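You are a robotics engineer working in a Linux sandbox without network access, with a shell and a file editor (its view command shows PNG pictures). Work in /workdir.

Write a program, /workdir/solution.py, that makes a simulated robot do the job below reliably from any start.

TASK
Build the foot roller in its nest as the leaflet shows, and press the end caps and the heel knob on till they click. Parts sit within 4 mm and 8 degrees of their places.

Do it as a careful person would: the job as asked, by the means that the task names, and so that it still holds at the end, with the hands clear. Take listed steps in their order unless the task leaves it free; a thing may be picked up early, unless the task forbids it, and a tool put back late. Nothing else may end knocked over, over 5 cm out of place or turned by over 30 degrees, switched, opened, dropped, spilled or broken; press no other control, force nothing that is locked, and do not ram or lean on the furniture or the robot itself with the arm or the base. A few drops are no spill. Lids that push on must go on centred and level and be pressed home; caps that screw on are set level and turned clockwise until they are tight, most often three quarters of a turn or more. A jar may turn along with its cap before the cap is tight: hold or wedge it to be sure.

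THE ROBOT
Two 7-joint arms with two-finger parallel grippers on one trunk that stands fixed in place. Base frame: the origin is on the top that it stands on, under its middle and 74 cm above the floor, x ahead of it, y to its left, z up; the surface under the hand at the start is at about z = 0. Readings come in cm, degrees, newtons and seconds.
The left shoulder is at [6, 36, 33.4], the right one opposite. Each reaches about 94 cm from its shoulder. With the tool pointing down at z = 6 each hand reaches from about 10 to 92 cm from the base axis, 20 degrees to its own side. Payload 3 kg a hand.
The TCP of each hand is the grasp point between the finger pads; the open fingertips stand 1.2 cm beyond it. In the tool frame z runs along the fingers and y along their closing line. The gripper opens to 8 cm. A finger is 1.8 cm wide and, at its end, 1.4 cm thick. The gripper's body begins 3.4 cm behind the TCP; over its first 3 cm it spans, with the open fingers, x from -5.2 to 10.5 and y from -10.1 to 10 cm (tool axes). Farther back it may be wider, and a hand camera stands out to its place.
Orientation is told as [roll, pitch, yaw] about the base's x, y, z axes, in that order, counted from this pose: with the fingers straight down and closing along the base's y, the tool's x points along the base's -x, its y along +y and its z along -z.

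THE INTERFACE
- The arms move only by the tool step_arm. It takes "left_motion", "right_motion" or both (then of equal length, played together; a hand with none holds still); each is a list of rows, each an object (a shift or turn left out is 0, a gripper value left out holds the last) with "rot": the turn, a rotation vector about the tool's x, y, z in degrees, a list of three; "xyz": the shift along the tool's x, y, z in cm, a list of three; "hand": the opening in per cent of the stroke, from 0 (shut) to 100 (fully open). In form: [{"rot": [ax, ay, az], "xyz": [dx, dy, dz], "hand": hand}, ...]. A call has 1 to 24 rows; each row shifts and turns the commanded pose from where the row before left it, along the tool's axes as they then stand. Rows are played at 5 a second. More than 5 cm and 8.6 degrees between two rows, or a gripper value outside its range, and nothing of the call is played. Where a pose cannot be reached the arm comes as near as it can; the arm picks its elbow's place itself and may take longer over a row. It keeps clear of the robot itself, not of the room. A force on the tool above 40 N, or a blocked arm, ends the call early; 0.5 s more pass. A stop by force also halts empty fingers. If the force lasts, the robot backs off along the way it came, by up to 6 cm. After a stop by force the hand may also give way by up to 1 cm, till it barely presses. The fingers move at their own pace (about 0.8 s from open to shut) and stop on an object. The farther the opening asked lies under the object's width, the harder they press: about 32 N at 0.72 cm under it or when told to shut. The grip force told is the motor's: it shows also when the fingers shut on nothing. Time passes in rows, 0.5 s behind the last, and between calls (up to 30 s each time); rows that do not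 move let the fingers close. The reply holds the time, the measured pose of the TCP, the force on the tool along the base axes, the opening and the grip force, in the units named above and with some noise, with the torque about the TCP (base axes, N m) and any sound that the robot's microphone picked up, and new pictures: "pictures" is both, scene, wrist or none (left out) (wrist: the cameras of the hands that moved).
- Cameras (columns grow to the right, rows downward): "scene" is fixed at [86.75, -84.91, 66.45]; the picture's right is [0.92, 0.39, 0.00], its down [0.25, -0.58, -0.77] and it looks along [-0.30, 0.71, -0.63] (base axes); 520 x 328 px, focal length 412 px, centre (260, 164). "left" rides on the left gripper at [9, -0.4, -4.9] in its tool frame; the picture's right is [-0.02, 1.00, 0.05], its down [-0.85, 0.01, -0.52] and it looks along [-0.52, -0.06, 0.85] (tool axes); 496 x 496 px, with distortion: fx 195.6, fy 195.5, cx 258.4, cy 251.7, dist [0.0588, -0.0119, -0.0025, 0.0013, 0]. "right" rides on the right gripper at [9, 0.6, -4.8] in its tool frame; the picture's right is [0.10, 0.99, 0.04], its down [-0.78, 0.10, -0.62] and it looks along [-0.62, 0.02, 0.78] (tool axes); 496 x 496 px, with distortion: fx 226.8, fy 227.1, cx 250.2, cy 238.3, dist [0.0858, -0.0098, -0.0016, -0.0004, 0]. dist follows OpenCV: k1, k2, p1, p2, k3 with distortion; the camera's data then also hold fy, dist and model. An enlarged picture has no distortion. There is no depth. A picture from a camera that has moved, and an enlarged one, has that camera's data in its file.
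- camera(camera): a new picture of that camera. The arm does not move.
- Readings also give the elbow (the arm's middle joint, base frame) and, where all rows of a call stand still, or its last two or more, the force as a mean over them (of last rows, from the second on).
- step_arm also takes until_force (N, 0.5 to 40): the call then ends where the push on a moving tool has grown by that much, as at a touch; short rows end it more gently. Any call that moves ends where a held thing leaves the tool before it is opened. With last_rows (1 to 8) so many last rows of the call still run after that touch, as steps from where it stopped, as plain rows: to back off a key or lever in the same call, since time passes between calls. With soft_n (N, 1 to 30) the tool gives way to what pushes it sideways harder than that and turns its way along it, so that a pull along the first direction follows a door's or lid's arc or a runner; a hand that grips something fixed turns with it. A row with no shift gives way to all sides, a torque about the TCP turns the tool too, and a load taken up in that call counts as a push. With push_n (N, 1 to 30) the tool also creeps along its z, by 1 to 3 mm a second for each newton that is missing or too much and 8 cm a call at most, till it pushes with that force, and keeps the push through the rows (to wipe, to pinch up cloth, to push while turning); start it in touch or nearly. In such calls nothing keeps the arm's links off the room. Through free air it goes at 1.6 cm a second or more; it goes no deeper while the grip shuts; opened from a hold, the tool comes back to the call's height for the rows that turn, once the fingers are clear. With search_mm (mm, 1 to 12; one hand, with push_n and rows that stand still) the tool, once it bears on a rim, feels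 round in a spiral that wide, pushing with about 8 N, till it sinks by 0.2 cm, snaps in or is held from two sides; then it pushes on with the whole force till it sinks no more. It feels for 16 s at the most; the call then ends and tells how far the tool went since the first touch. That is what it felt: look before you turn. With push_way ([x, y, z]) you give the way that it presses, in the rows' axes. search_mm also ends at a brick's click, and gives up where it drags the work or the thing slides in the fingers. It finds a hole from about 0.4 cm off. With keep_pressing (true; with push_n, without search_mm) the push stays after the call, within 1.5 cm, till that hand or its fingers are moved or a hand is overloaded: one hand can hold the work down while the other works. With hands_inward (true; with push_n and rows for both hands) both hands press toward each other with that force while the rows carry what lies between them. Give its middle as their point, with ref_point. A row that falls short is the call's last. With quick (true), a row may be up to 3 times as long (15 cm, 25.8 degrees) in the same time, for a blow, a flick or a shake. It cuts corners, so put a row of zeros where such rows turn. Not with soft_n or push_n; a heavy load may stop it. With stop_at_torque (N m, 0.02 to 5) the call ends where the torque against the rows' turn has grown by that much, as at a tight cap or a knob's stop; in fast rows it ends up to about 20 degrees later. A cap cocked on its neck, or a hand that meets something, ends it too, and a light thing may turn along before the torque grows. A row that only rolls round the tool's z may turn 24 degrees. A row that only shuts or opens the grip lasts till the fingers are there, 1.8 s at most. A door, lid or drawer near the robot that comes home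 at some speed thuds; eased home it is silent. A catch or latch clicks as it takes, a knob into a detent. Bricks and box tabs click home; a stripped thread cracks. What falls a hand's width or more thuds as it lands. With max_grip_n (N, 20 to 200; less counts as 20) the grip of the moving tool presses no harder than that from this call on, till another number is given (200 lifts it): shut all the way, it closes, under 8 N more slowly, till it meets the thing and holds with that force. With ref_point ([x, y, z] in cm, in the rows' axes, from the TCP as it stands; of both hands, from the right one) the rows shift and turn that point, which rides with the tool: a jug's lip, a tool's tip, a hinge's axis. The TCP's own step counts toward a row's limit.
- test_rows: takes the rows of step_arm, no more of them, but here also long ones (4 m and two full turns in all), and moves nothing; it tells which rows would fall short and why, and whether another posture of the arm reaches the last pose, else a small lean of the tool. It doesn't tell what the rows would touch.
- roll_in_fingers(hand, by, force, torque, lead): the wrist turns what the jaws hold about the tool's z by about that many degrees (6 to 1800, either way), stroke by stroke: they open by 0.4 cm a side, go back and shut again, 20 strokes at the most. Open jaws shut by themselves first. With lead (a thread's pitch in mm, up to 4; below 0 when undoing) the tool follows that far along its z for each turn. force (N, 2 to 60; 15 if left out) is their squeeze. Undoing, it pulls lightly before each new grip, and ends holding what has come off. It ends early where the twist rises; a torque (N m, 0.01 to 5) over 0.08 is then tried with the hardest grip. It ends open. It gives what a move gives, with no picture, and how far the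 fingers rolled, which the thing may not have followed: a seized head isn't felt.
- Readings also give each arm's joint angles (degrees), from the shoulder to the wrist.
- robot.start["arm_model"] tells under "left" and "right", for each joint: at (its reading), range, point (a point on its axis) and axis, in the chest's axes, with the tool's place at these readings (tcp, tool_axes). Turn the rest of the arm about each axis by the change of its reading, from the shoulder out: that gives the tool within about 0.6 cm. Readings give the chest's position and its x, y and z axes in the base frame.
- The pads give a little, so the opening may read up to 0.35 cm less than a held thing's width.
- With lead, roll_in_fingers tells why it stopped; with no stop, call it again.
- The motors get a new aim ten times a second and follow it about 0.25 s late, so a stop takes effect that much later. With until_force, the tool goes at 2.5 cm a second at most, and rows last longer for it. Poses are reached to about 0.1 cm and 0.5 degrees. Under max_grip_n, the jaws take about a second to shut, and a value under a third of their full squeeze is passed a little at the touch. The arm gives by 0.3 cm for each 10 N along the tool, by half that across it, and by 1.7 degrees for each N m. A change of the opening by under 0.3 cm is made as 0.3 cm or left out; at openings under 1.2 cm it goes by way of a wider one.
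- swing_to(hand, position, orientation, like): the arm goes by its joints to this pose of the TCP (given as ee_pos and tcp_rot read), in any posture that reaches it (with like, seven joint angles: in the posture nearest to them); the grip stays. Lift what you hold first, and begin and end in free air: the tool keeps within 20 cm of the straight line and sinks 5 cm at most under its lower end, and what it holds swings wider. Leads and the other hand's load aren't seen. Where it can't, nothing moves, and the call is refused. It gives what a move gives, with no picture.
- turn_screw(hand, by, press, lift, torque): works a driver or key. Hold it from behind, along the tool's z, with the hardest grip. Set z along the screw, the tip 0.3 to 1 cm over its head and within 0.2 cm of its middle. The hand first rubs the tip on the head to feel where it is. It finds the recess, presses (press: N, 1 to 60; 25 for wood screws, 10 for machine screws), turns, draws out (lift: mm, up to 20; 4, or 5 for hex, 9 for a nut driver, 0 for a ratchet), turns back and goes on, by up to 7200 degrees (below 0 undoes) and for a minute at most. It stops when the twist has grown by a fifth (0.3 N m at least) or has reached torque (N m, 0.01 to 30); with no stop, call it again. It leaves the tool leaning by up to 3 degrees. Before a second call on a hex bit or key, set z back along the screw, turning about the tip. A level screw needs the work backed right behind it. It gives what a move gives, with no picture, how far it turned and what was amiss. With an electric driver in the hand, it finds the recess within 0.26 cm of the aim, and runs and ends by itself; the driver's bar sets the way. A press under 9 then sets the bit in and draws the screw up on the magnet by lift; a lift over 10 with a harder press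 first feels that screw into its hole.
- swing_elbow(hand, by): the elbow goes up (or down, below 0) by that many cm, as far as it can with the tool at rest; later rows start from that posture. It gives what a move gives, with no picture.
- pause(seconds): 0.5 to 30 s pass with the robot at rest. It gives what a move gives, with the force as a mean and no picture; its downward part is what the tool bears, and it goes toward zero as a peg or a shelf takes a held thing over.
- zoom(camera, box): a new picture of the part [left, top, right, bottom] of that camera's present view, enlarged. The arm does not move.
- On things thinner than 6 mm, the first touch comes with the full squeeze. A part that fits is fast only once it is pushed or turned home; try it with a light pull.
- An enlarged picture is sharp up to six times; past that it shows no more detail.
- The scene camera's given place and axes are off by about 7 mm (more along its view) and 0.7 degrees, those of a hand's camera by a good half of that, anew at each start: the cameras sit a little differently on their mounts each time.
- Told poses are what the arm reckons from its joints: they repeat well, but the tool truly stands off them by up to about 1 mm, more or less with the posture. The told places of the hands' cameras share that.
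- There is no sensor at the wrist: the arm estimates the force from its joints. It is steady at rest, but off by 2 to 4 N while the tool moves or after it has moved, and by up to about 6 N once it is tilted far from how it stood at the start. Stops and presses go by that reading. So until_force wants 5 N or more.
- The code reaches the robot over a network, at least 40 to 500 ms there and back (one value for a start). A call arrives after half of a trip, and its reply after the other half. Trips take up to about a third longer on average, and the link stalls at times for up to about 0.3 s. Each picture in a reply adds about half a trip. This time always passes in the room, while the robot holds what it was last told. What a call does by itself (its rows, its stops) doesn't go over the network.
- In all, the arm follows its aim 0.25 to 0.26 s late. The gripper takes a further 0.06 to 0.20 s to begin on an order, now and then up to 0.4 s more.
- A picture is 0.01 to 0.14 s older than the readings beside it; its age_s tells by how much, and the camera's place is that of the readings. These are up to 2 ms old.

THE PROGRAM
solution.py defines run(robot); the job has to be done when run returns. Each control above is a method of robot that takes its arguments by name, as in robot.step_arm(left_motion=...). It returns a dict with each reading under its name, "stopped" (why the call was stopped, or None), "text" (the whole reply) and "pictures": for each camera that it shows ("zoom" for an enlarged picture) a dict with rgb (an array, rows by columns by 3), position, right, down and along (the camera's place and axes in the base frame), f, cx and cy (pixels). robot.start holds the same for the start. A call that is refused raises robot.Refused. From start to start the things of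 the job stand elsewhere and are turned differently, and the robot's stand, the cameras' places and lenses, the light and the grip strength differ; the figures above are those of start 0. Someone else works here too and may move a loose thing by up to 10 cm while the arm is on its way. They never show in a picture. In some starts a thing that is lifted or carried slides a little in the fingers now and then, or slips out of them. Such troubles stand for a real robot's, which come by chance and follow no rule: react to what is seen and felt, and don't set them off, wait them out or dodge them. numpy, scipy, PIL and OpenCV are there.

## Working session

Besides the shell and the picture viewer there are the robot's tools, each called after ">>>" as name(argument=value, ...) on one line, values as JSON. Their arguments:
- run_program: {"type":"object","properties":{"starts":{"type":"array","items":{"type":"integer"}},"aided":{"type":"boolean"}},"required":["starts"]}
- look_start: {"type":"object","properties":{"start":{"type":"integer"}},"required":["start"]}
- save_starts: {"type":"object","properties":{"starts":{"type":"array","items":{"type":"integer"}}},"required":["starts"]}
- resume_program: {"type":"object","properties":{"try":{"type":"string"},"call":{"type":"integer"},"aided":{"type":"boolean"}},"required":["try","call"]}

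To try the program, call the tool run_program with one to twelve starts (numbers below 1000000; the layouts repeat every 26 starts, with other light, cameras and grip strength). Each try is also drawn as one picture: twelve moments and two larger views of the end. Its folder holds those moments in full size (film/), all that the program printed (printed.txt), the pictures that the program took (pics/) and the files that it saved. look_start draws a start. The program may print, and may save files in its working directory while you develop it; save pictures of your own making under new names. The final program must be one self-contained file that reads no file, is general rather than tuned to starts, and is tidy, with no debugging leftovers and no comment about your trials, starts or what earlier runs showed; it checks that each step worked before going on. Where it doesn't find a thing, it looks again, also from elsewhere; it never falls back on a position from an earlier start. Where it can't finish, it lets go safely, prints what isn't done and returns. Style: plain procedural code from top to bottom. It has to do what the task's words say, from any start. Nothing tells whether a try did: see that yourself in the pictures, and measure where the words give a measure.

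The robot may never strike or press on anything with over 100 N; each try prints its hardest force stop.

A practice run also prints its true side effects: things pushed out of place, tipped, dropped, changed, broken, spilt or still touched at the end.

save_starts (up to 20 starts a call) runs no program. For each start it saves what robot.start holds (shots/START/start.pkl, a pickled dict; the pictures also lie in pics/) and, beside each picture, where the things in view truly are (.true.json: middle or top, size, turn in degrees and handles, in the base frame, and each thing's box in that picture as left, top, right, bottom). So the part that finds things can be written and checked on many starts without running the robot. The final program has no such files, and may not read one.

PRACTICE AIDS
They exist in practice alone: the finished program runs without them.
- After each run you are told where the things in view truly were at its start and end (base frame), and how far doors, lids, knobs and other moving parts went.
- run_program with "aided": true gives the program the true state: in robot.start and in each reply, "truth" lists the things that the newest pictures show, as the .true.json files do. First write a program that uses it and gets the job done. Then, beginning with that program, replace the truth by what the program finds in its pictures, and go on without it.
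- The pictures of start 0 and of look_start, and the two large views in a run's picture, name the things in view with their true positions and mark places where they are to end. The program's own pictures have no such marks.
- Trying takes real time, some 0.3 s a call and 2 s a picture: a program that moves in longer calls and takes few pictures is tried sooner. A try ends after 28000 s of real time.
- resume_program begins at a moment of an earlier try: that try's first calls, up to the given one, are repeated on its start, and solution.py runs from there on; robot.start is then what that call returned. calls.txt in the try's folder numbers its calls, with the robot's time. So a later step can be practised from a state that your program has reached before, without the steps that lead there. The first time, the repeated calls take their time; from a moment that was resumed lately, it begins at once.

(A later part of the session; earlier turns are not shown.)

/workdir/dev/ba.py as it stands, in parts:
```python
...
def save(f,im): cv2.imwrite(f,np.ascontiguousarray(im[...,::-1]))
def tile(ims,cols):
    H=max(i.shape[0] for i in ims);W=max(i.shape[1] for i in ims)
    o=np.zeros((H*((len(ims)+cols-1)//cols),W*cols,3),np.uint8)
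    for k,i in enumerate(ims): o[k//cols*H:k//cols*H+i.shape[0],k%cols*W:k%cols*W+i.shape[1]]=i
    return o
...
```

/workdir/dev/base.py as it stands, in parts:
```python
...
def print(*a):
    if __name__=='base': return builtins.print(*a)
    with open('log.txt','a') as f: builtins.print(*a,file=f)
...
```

View /workdir/v/a.png

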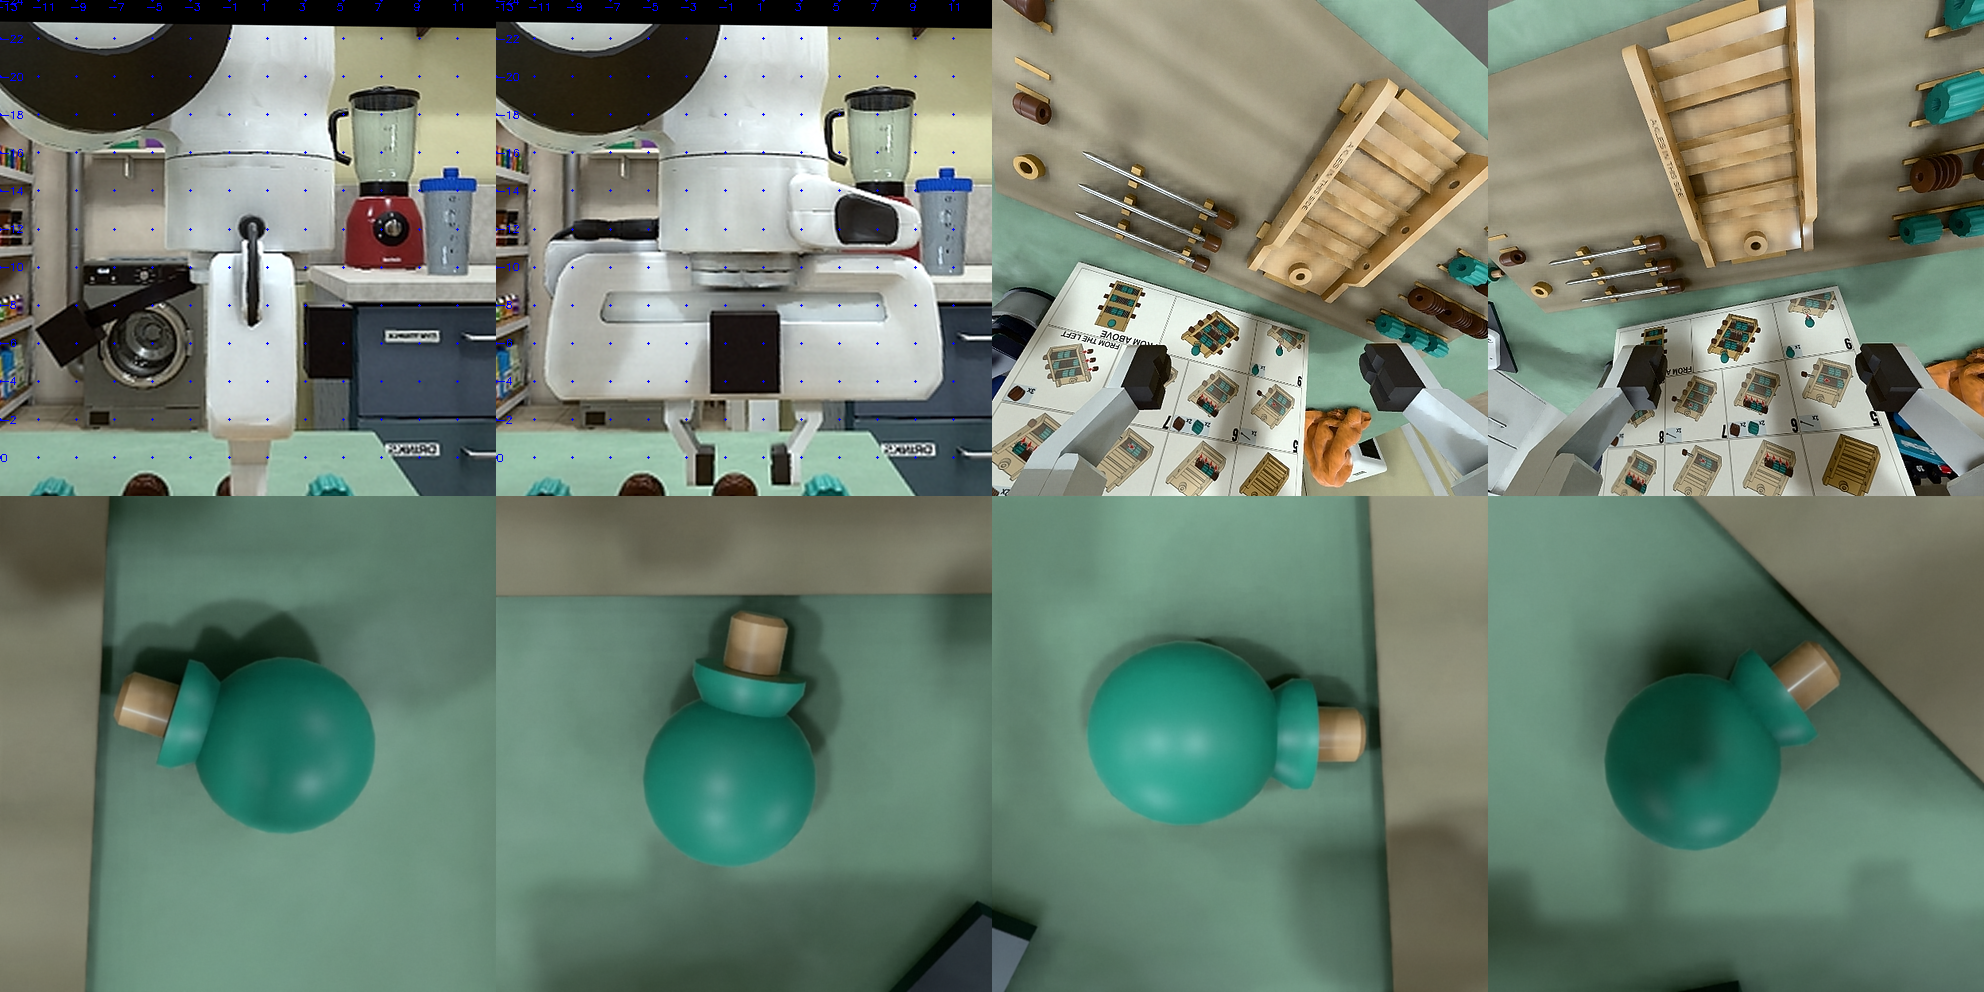

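```bash
cd /workdir && ls -la . dev runs shots && wc -l dev/*.py
```

```text
.:
total 84
drwxr-xr-x  8 agent agent  4096 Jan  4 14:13 .
drwxr-xr-x 22 root  root   4096 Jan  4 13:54 ..
drwxr-xr-x  2 agent agent  4096 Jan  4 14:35 dev
-rw-r--r--  1 agent agent   323 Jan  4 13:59 mont.py
drwxr-xr-x  2 agent agent  4096 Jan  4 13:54 pics
drwxr-xr-x 23 agent agent  4096 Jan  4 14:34 runs
drwxr-xr-x 22 agent agent  4096 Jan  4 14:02 shots
-rw-r--r--  1 agent agent  8084 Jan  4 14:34 solution.py
drwxr-xr-x  3 agent agent  4096 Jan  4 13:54 start0
-rw-r--r--  1 agent agent   535 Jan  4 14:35 t.py
-rw-r--r--  1 agent agent 32339 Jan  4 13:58 truths.txt
drwxr-xr-x  2 agent agent  4096 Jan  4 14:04 v

dev:
total 65708
drwxr-xr-x 2 agent agent     4096 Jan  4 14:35 .
drwxr-xr-x 8 agent agent     4096 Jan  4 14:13 ..
-rw-r--r-- 1 agent agent     1871 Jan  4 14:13 ba.py
-rw-r--r-- 1 agent agent     3531 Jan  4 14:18 base.py
-rw-r--r-- 1 agent agent 57800956 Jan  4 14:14 cal4.pkl
-rw-r--r-- 1 agent agent      554 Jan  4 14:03 e1.py
-rw-r--r-- 1 agent agent      947 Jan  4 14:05 e2.py
-rw-r--r-- 1 agent agent     1353 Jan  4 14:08 e3.py
-rw-r--r-- 1 agent agent     2364 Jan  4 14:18 e4.py
-rw-r--r-- 1 agent agent      728 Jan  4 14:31 e5.py
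-rw-r--r-- 1 agent agent      842 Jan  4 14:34 e6.py
-rw-r--r-- 1 agent agent      647 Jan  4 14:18 f4.py
-rw-r--r-- 1 agent agent      538 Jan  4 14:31 f4b.py
-rw-r--r-- 1 agent agent     5753 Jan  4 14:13 geo.py
-rw-r--r-- 1 agent agent     1140 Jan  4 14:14 geo4.pkl
-rw-r--r-- 1 agent agent     2526 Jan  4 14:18 kin.py
-rw-r--r-- 1 agent agent  9407606 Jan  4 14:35 knob4.pkl
-rw-r--r-- 1 agent agent     4689 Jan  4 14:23 st4.py

runs:
total 92
drwxr-xr-x 23 agent agent 4096 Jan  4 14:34 .
drwxr-xr-x  8 agent agent 4096 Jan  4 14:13 ..
drwxr-xr-x  4 agent agent 4096 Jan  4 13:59 002_start5
drwxr-xr-x  4 agent agent 4096 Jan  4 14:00 003_start5
drwxr-xr-x  4 agent agent 4096 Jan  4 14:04 005_start1
drwxr-xr-x  4 agent agent 4096 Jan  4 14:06 006_start0
drwxr-xr-x  4 agent agent 4096 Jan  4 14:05 006_start1
drwxr-xr-x  4 agent agent 4096 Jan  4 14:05 006_start10
drwxr-xr-x  4 agent agent 4096 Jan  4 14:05 006_start11
drwxr-xr-x  4 agent agent 4096 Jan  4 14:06 006_start12
drwxr-xr-x  4 agent agent 4096 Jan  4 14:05 006_start2
drwxr-xr-x  4 agent agent 4096 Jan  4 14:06 006_start3
drwxr-xr-x  4 agent agent 4096 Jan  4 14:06 006_start4
drwxr-xr-x  4 agent agent 4096 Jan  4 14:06 006_start6
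drwxr-xr-x  4 agent agent 4096 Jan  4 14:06 006_start7
drwxr-xr-x  4 agent agent 4096 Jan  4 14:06 006_start8
drwxr-xr-x  4 agent agent 4096 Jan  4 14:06 006_start9
drwxr-xr-x  4 agent agent 4096 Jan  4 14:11 007_start4
drwxr-xr-x  4 agent agent 4096 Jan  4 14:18 008_start4
drwxr-xr-x  4 agent agent 4096 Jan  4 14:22 009_start4
drwxr-xr-x  4 agent agent 4096 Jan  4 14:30 010_start4
drwxr-xr-x  4 agent agent 4096 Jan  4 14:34 011_start4
drwxr-xr-x  4 agent agent 4096 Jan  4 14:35 012_start4

shots:
total 88
drwxr-xr-x 22 agent agent 4096 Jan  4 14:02 .
drwxr-xr-x  8 agent agent 4096 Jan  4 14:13 ..
drwxr-xr-x  3 agent agent 4096 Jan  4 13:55 0
drwxr-xr-x  3 agent agent 4096 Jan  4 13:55 1
drwxr-xr-x  3 agent agent 4096 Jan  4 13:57 10
drwxr-xr-x  3 agent agent 4096 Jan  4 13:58 11
drwxr-xr-x  3 agent agent 4096 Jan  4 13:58 12
drwxr-xr-x  3 agent agent 4096 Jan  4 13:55 2
drwxr-xr-x  3 agent agent 4096 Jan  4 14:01 26
drwxr-xr-x  3 agent agent 4096 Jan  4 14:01 27
drwxr-xr-x  3 agent agent 4096 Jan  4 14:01 28
drwxr-xr-x  3 agent agent 4096 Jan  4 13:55 3
drwxr-xr-x  3 agent agent 4096 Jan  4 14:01 31
drwxr-xr-x  3 agent agent 4096 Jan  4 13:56 4
drwxr-xr-x  3 agent agent 4096 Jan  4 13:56 5
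drwxr-xr-x  3 agent agent 4096 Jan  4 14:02 52
drwxr-xr-x  3 agent agent 4096 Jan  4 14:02 53
drwxr-xr-x  3 agent agent 4096 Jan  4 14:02 57
drwxr-xr-x  3 agent agent 4096 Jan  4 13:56 6
drwxr-xr-x  3 agent agent 4096 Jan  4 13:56 7
drwxr-xr-x  3 agent agent 4096 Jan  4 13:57 8
drwxr-xr-x  3 agent agent 4096 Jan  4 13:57 9
   38 dev/ba.py
   73 dev/base.py
   12 dev/e1.py
   22 dev/e2.py
   21 dev/e3.py
   38 dev/e4.py
   13 dev/e5.py
   14 dev/e6.py
   10 dev/f4.py
    3 dev/f4b.py
   92 dev/geo.py
   50 dev/kin.py
    1 dev/st4.py
  387 total
```

```bash
cd /workdir && cat dev/base.py dev/kin.py dev/ba.py dev/geo.py
```

```text
import numpy as np, pickle, time
from scipy.spatial.transform import Rotation as Rot
R0=np.diag([-1.,1.,-1.])
S={}
def rz(a): return Rot.from_euler('z',a,degrees=True).as_matrix()
def ry(a): return Rot.from_euler('y',a,degrees=True).as_matrix()
def rx(a): return Rot.from_euler('x',a,degrees=True).as_matrix()
def upd(r):
    S.update({k:v for k,v in r.items() if k!='pictures'}); return r
def pose(h):
    return np.array(S[h+'_ee_pos']), Rot.from_euler('xyz',S[h+'_tcp_rot'],degrees=True).as_matrix()@R0
def rows_to(p0,Ra,p1,Rb,step=4.5,turn=8.,hand=None):
    rv=Rot.from_matrix(Ra.T@Rb).as_rotvec()
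    n=max(1,int(np.ceil(max(np.linalg.norm(p1-p0)/step,np.degrees(np.linalg.norm(rv))/turn))))
    rows=[]
    for i in range(n):
        R=Ra@Rot.from_rotvec(rv*i/n).as_matrix()
        row={'xyz':(R.T@(p1-p0)/n).tolist(),'rot':np.degrees(rv/n).tolist()}
        if hand is not None: row['hand']=hand
        rows.append(row)
    return rows
def move(robot,h,p,R=None,step=4.5,turn=8.,hand=None,verbose=False,**kw):
    p0,Ra=pose(h)
    if R is None: R=Ra
    rows=rows_to(p0,Ra,np.array(p,float),R,step,turn,hand)
    for i in range(0,len(rows),24):
        r=upd(robot.step_arm(**{h+'_motion':rows[i:i+24]},**kw))
        if r['stopped']: print('STOPPED',r['stopped']); break
    p1,R1=pose(h)
    e=np.linalg.norm(p1-p); a=np.degrees(Rot.from_matrix(R1.T@R).magnitude())
    if verbose or e>0.2 or a>1: print('move',h,np.round(p,2),'err',(p1-p).round(2),round(a,2),'F',S[h+'_wrist_force'],'q',S[h+'_joint angles'],'t',S['t'])
    return r
def grip(robot,h,w,**kw):
    return upd(robot.step_arm(**{h+'_motion':[{'hand':float(np.clip(w/8*100,0,100))}]},**kw))
def project(cam,P):
    d=np.atleast_2d(P)-cam['position']
    z=d@cam['along'];x=d@cam['right']/z;y=d@cam['down']/z
    if 'dist' in cam:
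        k1,k2,p1,p2,k3=cam['dist'];r2=x*x+y*y;g=1+k1*r2+k2*r2**2+k3*r2**3
        x,y=x*g+2*p1*x*y+p2*(r2+2*x*x),y*g+p1*(r2+2*y*y)+2*p2*x*y
    return np.c_[cam['f']*x+cam['cx'],cam.get('fy',cam['f'])*y+cam['cy']]
def board_from_truth(T):
    A=[t for t in T if t['name']=='roller axle']
    C=[t for t in T if 'cap' in t['name']][0]
    Rm=np.mean([t['centre'] for t in T if t['name'].endswith(' roller')],0)
    a=min(A,key=lambda t:np.linalg.norm(np.array(t['centre'])-C['centre']))
    R=rz(a['yaw'])
    if R[:,1]@(np.array(a['centre'])-Rm)<0: R=rz(a['yaw']+180)
    s=a['size'][2]/17.6
    o=np.array(a['centre'])+R@np.array([5.5,-19,-1.35])*s
    return o,R,s
SHOTS=[]
def shot(robot,h,box=None,tag=''):
    r=robot.zoom(camera=h,box=[int(v) for v in box]) if box is not None else robot.camera(camera=h)
    pic=dict(list(r['pictures'].values())[0]); pic['tag']=tag; pic['cam']=h; pic['box']=box; pic['truth']=r.get('truth')
    if h!='scene': pic['pose']=pose(h); pic['q']=S[h+'_joint angles']; pic['w']=S[h+'_grip_width']
    SHOTS.append(pic); return pic
def dump(robot):
    pickle.dump({'shots':SHOTS,'start':dict(robot.start)},open('shots.pkl','wb'))
import builtins
def print(*a):
    if __name__=='base': return builtins.print(*a)
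    with open('log.txt','a') as f: builtins.print(*a,file=f)
CMD={}
def move(robot,h,p,R=None,step=4.5,turn=8.,hand=None,**kw):
    p0,Ra=CMD.get(h) or pose(h)
    if R is None: R=Ra
    rows=rows_to(p0,Ra,np.array(p,float),R,step,turn,hand)
    CMD[h]=(np.array(p,float),R)
    for i in range(0,len(rows),24):
        r=upd(robot.step_arm(**{h+'_motion':rows[i:i+24]},**kw))
        if r['stopped'] or 'soft_n' in kw or 'push_n' in kw: CMD[h]=(pose(h)[0],R); break
    return r
ARM={}
def skew(a): return np.array([[0,-a[2],a[1]],[a[2],0,-a[0]],[-a[1],a[0],0]])
def load_arms(start):
    for h in ('left','right'):
        m=start['arm_model'][h]; c=np.array(start['chest position'])
        ax=np.array(m['axis']); ax/=np.linalg.norm(ax,axis=1)[:,None]
        u,_,vt=np.linalg.svd(np.array(m['tool_axes']).T)
        ARM[h]=dict(at=np.array(m['at']),range=np.array(m['range']),point=np.array(m['point'])+c,axis=ax,K=[skew(a) for a in ax],tcp=np.array(m['tcp'])+c,R=u@vt)
def fk(h,q):
    m=ARM[h];R=np.eye(3);t=np.zeros(3);P=[];A=[]
    for a,K,p,d in zip(m['axis'],m['K'],m['point'],np.radians(q-m['at'])):
        P.append(R@p+t);A.append(R@a)
        Q=np.eye(3)+np.sin(d)*K+(1-np.cos(d))*K@K
        t=t+R@(p-Q@p);R=R@Q
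    return R@m['tcp']+t,R@m['R'],np.array(P),np.array(A)
def ik(h,p,R,q):
    lo,hi=ARM[h]['range'].T
    lo=lo+[10,8,10,16,10,6,12];hi=hi-[10,8,10,4,10,6,12]
    q=np.array(q,float)
    for it in range(60):
        t,Q,P,A=fk(h,q)
        e=np.r_[p-t,20*Rot.from_matrix(R@Q.T).as_rotvec()]
        J=np.r_[np.cross(A,t-P).T,20*A.T]*np.pi/180
        over=np.clip(q,lo,hi)-q
        w=np.where(over!=0,.1,0); w0=np.array([0,0,.003,0,.001,0,0])
        dq=np.linalg.solve(J.T@J+np.diag(w*w+w0*w0+2e-5+1e-4*min(e@e,30)),J.T@e+w*w*over-w0*w0*q)
        q+=dq*min(1,20/abs(dq).max())
        if abs(dq).max()<.05: break
    return q,np.linalg.norm(e)+.05*np.abs(over).max()
def postures(h,p,R):
    sh=ARM[h]['point'][0];sg=-1 if h=='left' else 1
    w=p-20*R[:,2]
    az=np.degrees(np.arctan2(w[1]-sh[1],w[0]-sh[0]))
    yaw=np.degrees(np.arctan2(-R[0,1],R[1,1]))
    q7=(sg*(az-yaw)+225)%360-225
    out=[]
    for s7 in (q7,q7-360,q7+360):
        if -250<s7<160:
            q,e=ik(h,p,R,[sg*az,30,0,110,0,40,s7])
            if e<.08: out.append(q)
    return sorted(out,key=lambda q:abs(q[2]))
def swing(robot,h,p,R):
    qs=postures(h,np.array(p),R)
    if not qs: print('no posture',h,np.round(p,1)); return None
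    t=S['t']
    try: r=upd(robot.swing_to(hand=h,position=list(map(float,p)),orientation=Rot.from_matrix(R@R0).as_euler('xyz',degrees=True).tolist(),like=qs[0].tolist()))
    except robot.Refused as e: print('refused',e); return None
    p1,R1=pose(h); CMD[h]=(np.array(p,float),R)
    print('swing',h,'err',(p1-p).round(2),round(np.degrees(Rot.from_matrix(R1.T@R).magnitude()),2),'q',qs[0].round(),'dq',(np.array(S[h+'_joint angles'])-qs[0]).round(),'fk',(fk(h,np.array(S[h+'_joint angles']))[0]-p1).round(2),'dt',round(S['t']-t,1),r['stopped'])
    return r
import sys; sys.path.insert(0,'dev')
from base import *
import cv2
from scipy.optimize import least_squares
def camR(c):
    u,_,vt=np.linalg.svd(np.c_[c['right'],c['down'],c['along']]); return u@vt
def corrected(c,x):
    R=camR(c); d=dict(c); d['position']=c['position']+R@x[:3]
    R=R@Rot.from_rotvec(np.radians(x[3:])).as_matrix(); d['right'],d['down'],d['along']=R.T; return d
def rays(c,uv):
    uv=np.atleast_2d(uv)
    d=np.c_[(uv[:,0]-c['cx'])/c['f'],(uv[:,1]-c['cy'])/c['f'],np.ones(len(uv))]@camR(c).T
    return d/np.linalg.norm(d,axis=1)[:,None]
def ortho(c,o,ex,ey,xr,yr,res):
    xs=np.arange(xr[0],xr[1],res);ys=np.arange(yr[0],yr[1],res)
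    X,Y=np.meshgrid(xs,ys);P=o+X.reshape(-1,1)*ex+Y.reshape(-1,1)*ey
    uv=project(c,P); uv[(P-c['position'])@c['along']<0]=-99
    uv=uv.reshape(*X.shape,2).astype(np.float32)
    return cv2.remap(c['rgb'],uv[...,0],uv[...,1],cv2.INTER_CUBIC)
def grid(im,xr,yr,res,step=1):
    im=im.copy()
    for x in np.arange(np.ceil(xr[0]),xr[1],step):
        for y in np.arange(np.ceil(yr[0]),yr[1],step):
            cv2.circle(im,(int(round((x-xr[0])/res)),int(round((y-yr[0])/res))),1,(0,0,255),-1)
        cv2.putText(im,'%g'%x,(int((x-xr[0])/res)-6,10),0,.35,(0,0,255))
    for y in np.arange(np.ceil(yr[0]),yr[1],step): cv2.putText(im,'%g'%y,(0,int((y-yr[0])/res)+4),0,.35,(0,0,255))
    return im
def save(f,im): cv2.imwrite(f,np.ascontiguousarray(im[...,::-1]))
def tile(ims,cols):
    H=max(i.shape[0] for i in ims);W=max(i.shape[1] for i in ims)
    o=np.zeros((H*((len(ims)+cols-1)//cols),W*cols,3),np.uint8)
    for k,i in enumerate(ims): o[k//cols*H:k//cols*H+i.shape[0],k%cols*W:k%cols*W+i.shape[1]]=i
    return o
def tri(obs):
    A=np.zeros((3,3));b=np.zeros(3)
    for c,uv in obs:
        d=rays(c,np.array(uv,float))[0];M=np.eye(3)-np.outer(d,d);A+=M;b+=M@c['position']
    return np.linalg.solve(A,b)
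import sys; sys.path.insert(0,'dev')
from ba import *
G0=dict(yi=5.85,yo=7.05,top=4.25,low=2.2,x0=-14.2,x1=9.1,xs0=-9.7,xs1=-8.2,zh=3.2,rh=.5,xk=-12.1,zk=2.5,Rk=1.55,rk=.6,zf=1.2,f0=-14.1,f1=8.7,rb=.85,rt=1.55,zr=2.0,b1=11.,b0=-21.,nz=.5,n0=-15.2,n1=9.8,ny=8.2)
def seg(a,b,n):
    a,b=np.array(a,float),np.array(b,float);t=(np.arange(n)+.5)[:,None]/n
    return np.c_[a+t*(b-a),np.tile((b-a)/np.linalg.norm(b-a),(n,1))]
def circ(c,r,u,v,n):
    t=np.arange(n)[:,None]*2*np.pi/n;u,v=np.array(u),np.array(v)
    return np.c_[c+r*(np.cos(t)*u+np.sin(t)*v),-np.sin(t)*u+np.cos(t)*v]
def model(g):
    g=type('G',(),g);E=[];N=[]
    def add(n,e): E.append(e);N.extend([n]*len(e))
    for s in (-1,1):
        for y in (g.yi,g.yo):
            add('top',seg((g.xs1+.7,s*y,g.top),(g.x1-1.2,s*y,g.top),16)); add('low',seg((g.x0+.7,s*y,g.low),(g.xs0-.3,s*y,g.low),5))
            a=np.array([g.xs0,s*y,g.low]);b=np.array([g.xs1,s*y,g.top]); add('slope',seg(a+.1*(b-a),a+.8*(b-a),3))
            add('x1',seg((g.x1,s*y,.6),(g.x1,s*y,3),3));add('x0',seg((g.x0,s*y,.3),(g.x0,s*y,1.7),2))
            for x in (-6,0,6): add('hole',circ(np.array([x,s*y,g.zh]),g.rh,(1,0,0),(0,0,1),10))
        add('bot',seg((-6,s*g.yo,0),(5,s*g.yo,0),8))
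        add('xs0',seg((g.xs0,s*(g.yi+.2),g.low),(g.xs0,s*(g.yo-.2),g.low),2))
        add('fl',seg((-13.5,s*g.yi,g.zf),(-9,s*g.yi,g.zf),4))
        for x in (-6,0,6):
            add('rb',seg((x+s*g.rb,-5,g.zf),(x+s*g.rb,5,g.zf),6));add('rt',seg((x+s*g.rt,-5,g.zr),(x+s*g.rt,5,g.zr),6))
    add('Rk',circ(np.array([g.xk,0,g.zk]),g.Rk,(1,0,0),(0,1,0),20));add('rk',circ(np.array([g.xk,0,g.zk]),g.rk,(1,0,0),(0,1,0),14))
    add('f0',seg((g.f0,-5.5,g.zf),(g.f0,5.5,g.zf),10));add('f1',seg((g.f1,-5.5,g.zf),(g.f1,5.5,g.zf),10))
    add('b1',seg((g.b1,-25,0),(g.b1,25,0),25));add('b0',seg((g.b0,-25,0),(g.b0,5,0),15))
    add('n0',seg((g.n0,-3,g.nz),(g.n0,3,g.nz),6));add('n1',seg((g.n1,-3,g.nz),(g.n1,3,g.nz),6))
    boxes=[]
    for s in (-1,1):
        ys=sorted((s*g.yi,s*g.yo)); boxes+=[((g.xs1-.6,ys[0],0),(g.x1,ys[1],g.top-.8)),((g.xs1,ys[0],0),(g.x1,ys[1],g.top)),((g.x0,ys[0],0),(g.x1,ys[1],g.low))]
        for x in (-6,0,6): boxes.append(((x+s*g.rt-.06,-6,0),(x+s*g.rt+.06,6,g.zr)))
    boxes+=[((g.f0,-6,0),(g.f1,6,g.zf)),((g.xk-1.5,-1.5,0),(g.xk+1.5,1.5,g.zk))]
    return np.vstack(E),np.array(N),np.array(boxes)
def visible(P,eye,boxes,m=.02):
    d=eye-P;d[d==0]=1e-9
    a=(boxes[:,None,0]+m-P)/d;b=(boxes[:,None,1]-m-P)/d
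    t0=np.minimum(a,b).max(2);t1=np.maximum(a,b).min(2)
    return ~((t0<t1)&(t1>0)&(t0<1)).any(0)
def search(c,uv,n,L):
    k=np.arange(-L-2,L+2.01,.5);t=n[:,::-1]*[1,-1]
    im=c['rgb'].astype(np.float32)
    pr=np.mean([cv2.remap(im,*(uv[:,None]+k[None,:,None]*n[:,None]+j*t[:,None]).astype(np.float32).transpose(2,0,1),cv2.INTER_LINEAR) for j in (-1.5,0,1.5)],0)
    from scipy.ndimage import gaussian_filter1d
    g=gaussian_filter1d(pr,1.6,axis=1,order=1)*2
    m=g.mean(2); g=np.sqrt(m**2+4*((g-m[...,None])**2).sum(2))
    pk=(g[:,1:-1]>=g[:,2:])&(g[:,1:-1]>g[:,:-2])
    sc=np.where(pk,g[:,1:-1]*np.exp(-(k[1:-1]/L)**2),0); j=sc.argmax(1)+1;i=np.arange(len(uv))
    a,b,cc=g[i,j-1],g[i,j],g[i,j+1]
    return k[j]+.5*.5*(a-cc)/np.minimum(a-2*b+cc,-1e-6)*(sc.max(1)>0),sc.max(1)
FING=np.array([((-1.5,3.7,-6),(1.5,12,1.5)),((-1.5,-12,-6),(1.5,-3.7,1.5)),((-4,-11,-9),(4,11,-3.2))])
def fit(views,pose0,g,free,Ls=(14,10,7,5,3,3,2,2),he=None,verbose=True):
    x=np.r_[pose0,np.zeros(12) if he is None else he,[g[k] for k in free]]
    def unpack(x):
        gg=dict(g);gg.update(zip(free,x[17:]));E,N,bx=model(gg);R=rz(x[3])
        return x[:3]+x[4]*E[:,:3]@R.T,E[:,3:]@R.T,E,N,bx,R,gg
    cam=lambda c,x:corrected(c,x[5:11] if c['cam']=='left' else x[11:17])
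    for L in Ls:
        P,T,E,N,bx,R,gg=unpack(x);M=[]
        for c in views:
            cc=cam(c,x);uv=project(cc,P);t=project(cc,P+.01*T)-uv;n=t[:,::-1]*[1,-1]/np.linalg.norm(t,axis=1)[:,None]
            p,Q=c['pose']
            ok=visible(E[:,:3],R.T@(cc['position']-x[:3])/x[4],bx)&(uv>8).all(1)&(uv<488).all(1)&((P-cc['position'])@cc['along']>2)&visible((P-p)@Q,(cc['position']-p)@Q,FING)
            i=np.where(ok)[0]
            if len(i)<5: continue
            d,sc=search(c,uv[i],n[i],L*(c['f']/220)**.7);k=sc>2
            M.append((c,i[k],(uv[i]+d[:,None]*n[i])[k],n[i][k]))
        def res(x):
            P=unpack(x)[0]
            return np.concatenate([((project(cam(c,x),P[i])-u)*n).sum(1)*(220/c['f'])**.7 for c,i,u,n in M]+[x[5:17]*.3,(x[17:]-[g[k] for k in free])*.3])
        r=least_squares(res,x,loss='cauchy',f_scale=L/4,x_scale='jac',max_nfev=8);x=r.x
        if verbose: print(L,len(r.fun),np.median(abs(r.fun)).round(3))
    return x,unpack(x),M,cam
if __name__=='__main__':
    D=pickle.load(open('runs/007_start4/shots.pkl','rb'));sh=D['shots']
    o,B,s=board_from_truth(D['start']['truth'])
    V=[c for c in sh if c['tag']=='']
    g=dict(G0); g['b1']=10.6; g['b0']=-19
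    x,U,M,cam=fit(V,np.r_[o+B@[4.3,-1.2,0],32,1.04],g,list(G0))
    print(x[:17].round(3)); print({k:round(float(v),2) for k,v in U[-1].items()})
    pickle.dump((x,U[-1]),open('dev/geo4.pkl','wb'))
    N=U[3];rs={}
    for c,i,u,n in M:
        r=((project(cam(c,x),U[0][i])-u)*n).sum(1)*np.linalg.norm(U[0][i]-c['position'],axis=1)/c['f']*10
        for a,b in zip(N[i],r): rs.setdefault(str(a),[]).append(b)
    print({k:(len(v),round(float(np.median(np.abs(v))),2)) for k,v in rs.items()})
    ims=[]
    for c,i,u,n in M:
        if any(c is sh[j] for j in (3,6,1,54,58,13)):
            im=cv2.resize(c['rgb'],None,fx=4/3,fy=4/3)
            for p in project(cam(c,x),U[0][i]): cv2.circle(im,tuple(np.round((p+.5)*4/3-.5).astype(int)),1,(0,0,255),-1)
            ims.append(im)
    save('v/a.png',tile(ims,3))
```

View /workdir/start0/pics/000_scene.png

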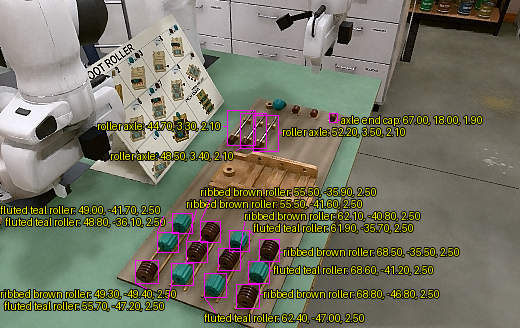

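```bash
cd /workdir && cat mont.py && python3 mont.py v/all.png 3 $(for i in 1 2 3 4 5 6 7 8 9 10 11 12; do ls shots/$i/pics/*scene.png; done) && cat dev/f4.py dev/f4b.py dev/e4.py dev/e5.py dev/e6.py; python3 -c "
import sys; sys.path.insert(0,'dev')
from ba import *
K=pickle.load(open('dev/knob4.pkl','rb'))
print(type(K), [ (c['tag'],c['cam'],round(c['f'])) for c in K])
save('v/a.png',tile([c['rgb'] for c in K if c['tag'] in('leaf','knob')],3))
"; python3 -c "import cv2,numpy,scipy;print(cv2.__version__,numpy.__version__,scipy.__version__)"; python3 -c "import mujoco" ; python3 -c "import torch"; python3 -c "import sklearn"; python3 -c "import numba"; which gcc g++ cc
```

```text
import sys
from PIL import Image
out, cols = sys.argv[1], int(sys.argv[2])
ims=[Image.open(f).convert('RGB') for f in sys.argv[3:]]
W=max(m.size[0] for m in ims);H=max(m.size[1] for m in ims)
o=Image.new('RGB',(W*cols,H*((len(ims)+cols-1)//cols)))
for i,m in enumerate(ims): o.paste(m,((i%cols)*W,(i//cols)*H))
o.save(out)
o=np.array([56.081,-7.58,0.373]);B=rz(31.913);s=1.027
def W(*p): return o+s*B@np.array(p,float)
def L(p): return (B.T@(np.array(p)-o)/s).round(2)
Z=np.array([0,0,1.])
def rep(h,r,tag=''):
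    extra=[l for l in r['text'].split('\n') if not l.startswith(('left_','right_','t:','chest','left joints','right joints'))]
    print(tag,'t',S['t'],L(pose(h)[0]),'F',(B.T@S[h+'_wrist_force']).round(1),'w',S[h+'_grip_width'],S[h+'_finger_force'],extra)
def truth(robot): return robot.camera(camera='scene')['truth']
def near(robot):
    print([(t['name'][:9],L(t['centre']).tolist(),t['yaw'],t['tilt']) for t in truth(robot) if abs(L(t['centre'])[1])<12])
STD={'stopped','text','t','truth','pictures','chest position','chest axes'}|{h+k for h in ('left','right') for k in ('_ee_pos','_tcp_rot','_wrist_force','_ft_torque','_grip_width','_finger_force','_joint angles','_elbow'," joints allow a turn about the tool's z of")}
def rep(h,r,tag=''):
    print(tag,'t',S['t'],L(pose(h)[0]),'FR',(B.T@S['right_wrist_force']).round(1),'FL',(B.T@S['left_wrist_force']).round(1),'w',S[h+'_grip_width'],(r['stopped'] or '')[:90],{k:v for k,v in r.items() if k not in STD and not k.startswith('stopped')})
def run(robot):
    upd(robot.start); load_arms(robot.start)
    swing(robot,'left',[40,40,30],R0)
    h='right'; T=[t for t in robot.start['truth'] if t['name'].endswith(' roller')]
    for y,ye,col in ((4.1,4.55,'brown'),(1.2,1.66,'teal'),(-1.7,-1.24,'teal'),(-4.36,-4.36,'brown')):
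        t=min([t for t in T if col in t['name']],key=lambda t:-L(t['centre'])[1]);T.remove(t)
        p=np.array(t['centre']);dy=(t['yaw']-32+90)%180-90;R=B@rz(90+dy)@R0
        move(robot,h,p+8*Z,R,hand=60); 
        move(robot,h,p+.2*Z,R,step=2); grip(robot,h,0)
        move(robot,h,p+6*Z,R); R=B@rz(90)@R0
        rep(h,move(robot,h,W(6,y,7.),R),'above')
        rep(h,move(robot,h,W(6,y,3.0),R,step=.5,until_force=8),'place')
        rep(h,move(robot,h,W(6,ye,3.0),R,step=.1),'slide')
        grip(robot,h,4.2); move(robot,h,W(6,y,10),R,step=2); near(robot)
    shot(robot,h,[100,100,400,400])
    move(robot,h,W(0,-20,18),R)
    h='left'
    t=max([t for t in robot.start['truth'] if t['name']=='roller axle'],key=lambda t:L(t['centre'])[0])
    p=np.array(t['centre'])-B[:,1]*(18.3/2-1.0);R=B@rz(90)@R0
    swing(robot,h,p+14*Z,R); move(robot,h,p+4*Z,R,hand=35);move(robot,h,p+.25*Z,R,step=1,until_force=8);grip(robot,h,0)
    move(robot,h,p+10*Z,R); R=B@rz(-90)@R0
    move(robot,h,W(3,22,12))
    swing(robot,h,W(6,26,12),R)
    rep(h,move(robot,h,W(6,24.6,3.28),R,step=2),'pre')
    for y in (23,21,18,15,12,10,9,8.6,8.2,8.0):
        r=move(robot,h,W(6,y,3.28),R,step=.3,until_force=15);rep(h,r,'in')
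        if r['stopped']: break
    near(robot)
    rep(h,grip(robot,h,3.2),'open');move(robot,h,pose(h)[0]+8*Z);near(robot);shot(robot,h,[100,150,400,450])
    move(robot,'right',W(6,-12,7));shot(robot,'right',[150,200,350,400])
    move(robot,'right',W(6,-5,9));shot(robot,'right',[150,100,350,300])
    move(robot,'right',W(0,-30,18))
    t=[t for t in robot.start['truth'] if 'cap' in t['name']][0];p=np.array(t['centre'])
    move(robot,h,p+10*Z);move(robot,h,p+.35*Z,step=1);rep(h,grip(robot,h,0),'cap');move(robot,h,p+9*Z);shot(robot,h,[150,260,350,460])
    move(robot,h,W(-3,-13,10));rep(h,move(robot,h,W(-3,-13,1.42),step=1),'capdown');grip(robot,h,3.2);move(robot,h,W(-3,-13,10));shot(robot,h,[150,100,350,300])
    move(robot,h,W(6,12,10),hand=0)
    print([(L(t['centre']),t['yaw'],t['tilt']) for t in truth(robot) if 'cap' in t['name']])
    dump(robot)
def run(robot):
    upd(robot.pause(seconds=0.5)); load_arms(pickle.loads(ST))
    h='right'
    def ax(): print([(t['name'][5:],L(t['centre']).tolist(),t['yaw'],t['tilt']) for t in truth(robot) if 'axle' in t['name'] and L(t['centre'])[1]<12])
    R=B@rz(90)@R0
    for i in range(9):
        r=upd(robot.step_arm(left_motion=[{'xyz':[-.1,0,0]}]*2,right_motion=[{'xyz':[-.1,0,0]}]*2));rep(h,r,'in');ax()
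        if r['stopped'] or (B.T@S['right_wrist_force'])[1]<-32: break
    print(r['text'])
    shot(robot,h,[170,260,330,420])
    move(robot,'left',W(6,11,3.1),step=.2)
    grip(robot,h,3.2);move(robot,h,W(6,-9,10));move(robot,'left',W(6,14,12));ax();move(robot,h,W(6,-1,9));shot(robot,h,[150,50,350,250])
    dump(robot)
def run(robot):
    upd(robot.start); load_arms(robot.start)
    swing(robot,'left',W(0,16,22),B@rz(-90)@R0@ry(-30))
    for yaw in (0,90):
        swing(robot,'right',W(0,-14,10),B@rz(yaw)@R0);grip(robot,'right',3);shot(robot,'left',[100,150,400,450],'grip')
    swing(robot,'right',W(0,-25,20),B@rz(0)@R0)
    for y,yaw in ((12,-150),(0,170)):
        swing(robot,'left',W(-5,y,22),B@rz(yaw)@R0);upd(robot.pause(seconds=.5));shot(robot,'left',[0,0,496,496],'leaf')
    swing(robot,'left',[25,75,35],rz(60)@R0);grip(robot,'right',8)
    for yaw in (0,90,180,135):
        if swing(robot,'right',W(-9.5,42,11)-(4*B[:,1] if yaw in (0,180) else 0),B@rz(yaw)@R0):
            upd(robot.pause(seconds=.5));c=shot(robot,'right');u=project(c,W(-9.5,42.5,1.3))[0];shot(robot,'right',[*(u-55),*(u+55)],'knob')
    shot(robot,'scene')
    dump(robot)
<class 'list'> [('grip', 'left', 358), ('grip', 'left', 358), ('leaf', 'left', 219), ('leaf', 'left', 219), ('', 'right', 189), ('knob', 'right', 859), ('', 'right', 189), ('knob', 'right', 859), ('', 'right', 189), ('knob', 'right', 859), ('', 'right', 189), ('knob', 'right', 860), ('', 'scene', 429)]
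4.12.0 2.3.5 1.16.1Traceback (most recent call last):
  File "<string>", line 1, in <module>
    import torch
ModuleNotFoundError: No module named 'torch'
Traceback (most recent call last):
  File "<string>", line 1, in <module>
    import sklearn
ModuleNotFoundError: No module named 'sklearn'
Traceback (most recent call last):
  File "<string>", line 1, in <module>
    import numba
ModuleNotFoundError: No module named 'numba'
which: no gcc in (/usr/local/sbin:/usr/local/bin:/usr/sbin:/usr/bin:/sbin:/bin)
which: no g++ in (/usr/local/sbin:/usr/local/bin:/usr/sbin:/usr/bin:/sbin:/bin)
which: no cc in (/usr/local/sbin:/usr/local/bin:/usr/sbin:/usr/bin:/sbin:/bin)
```

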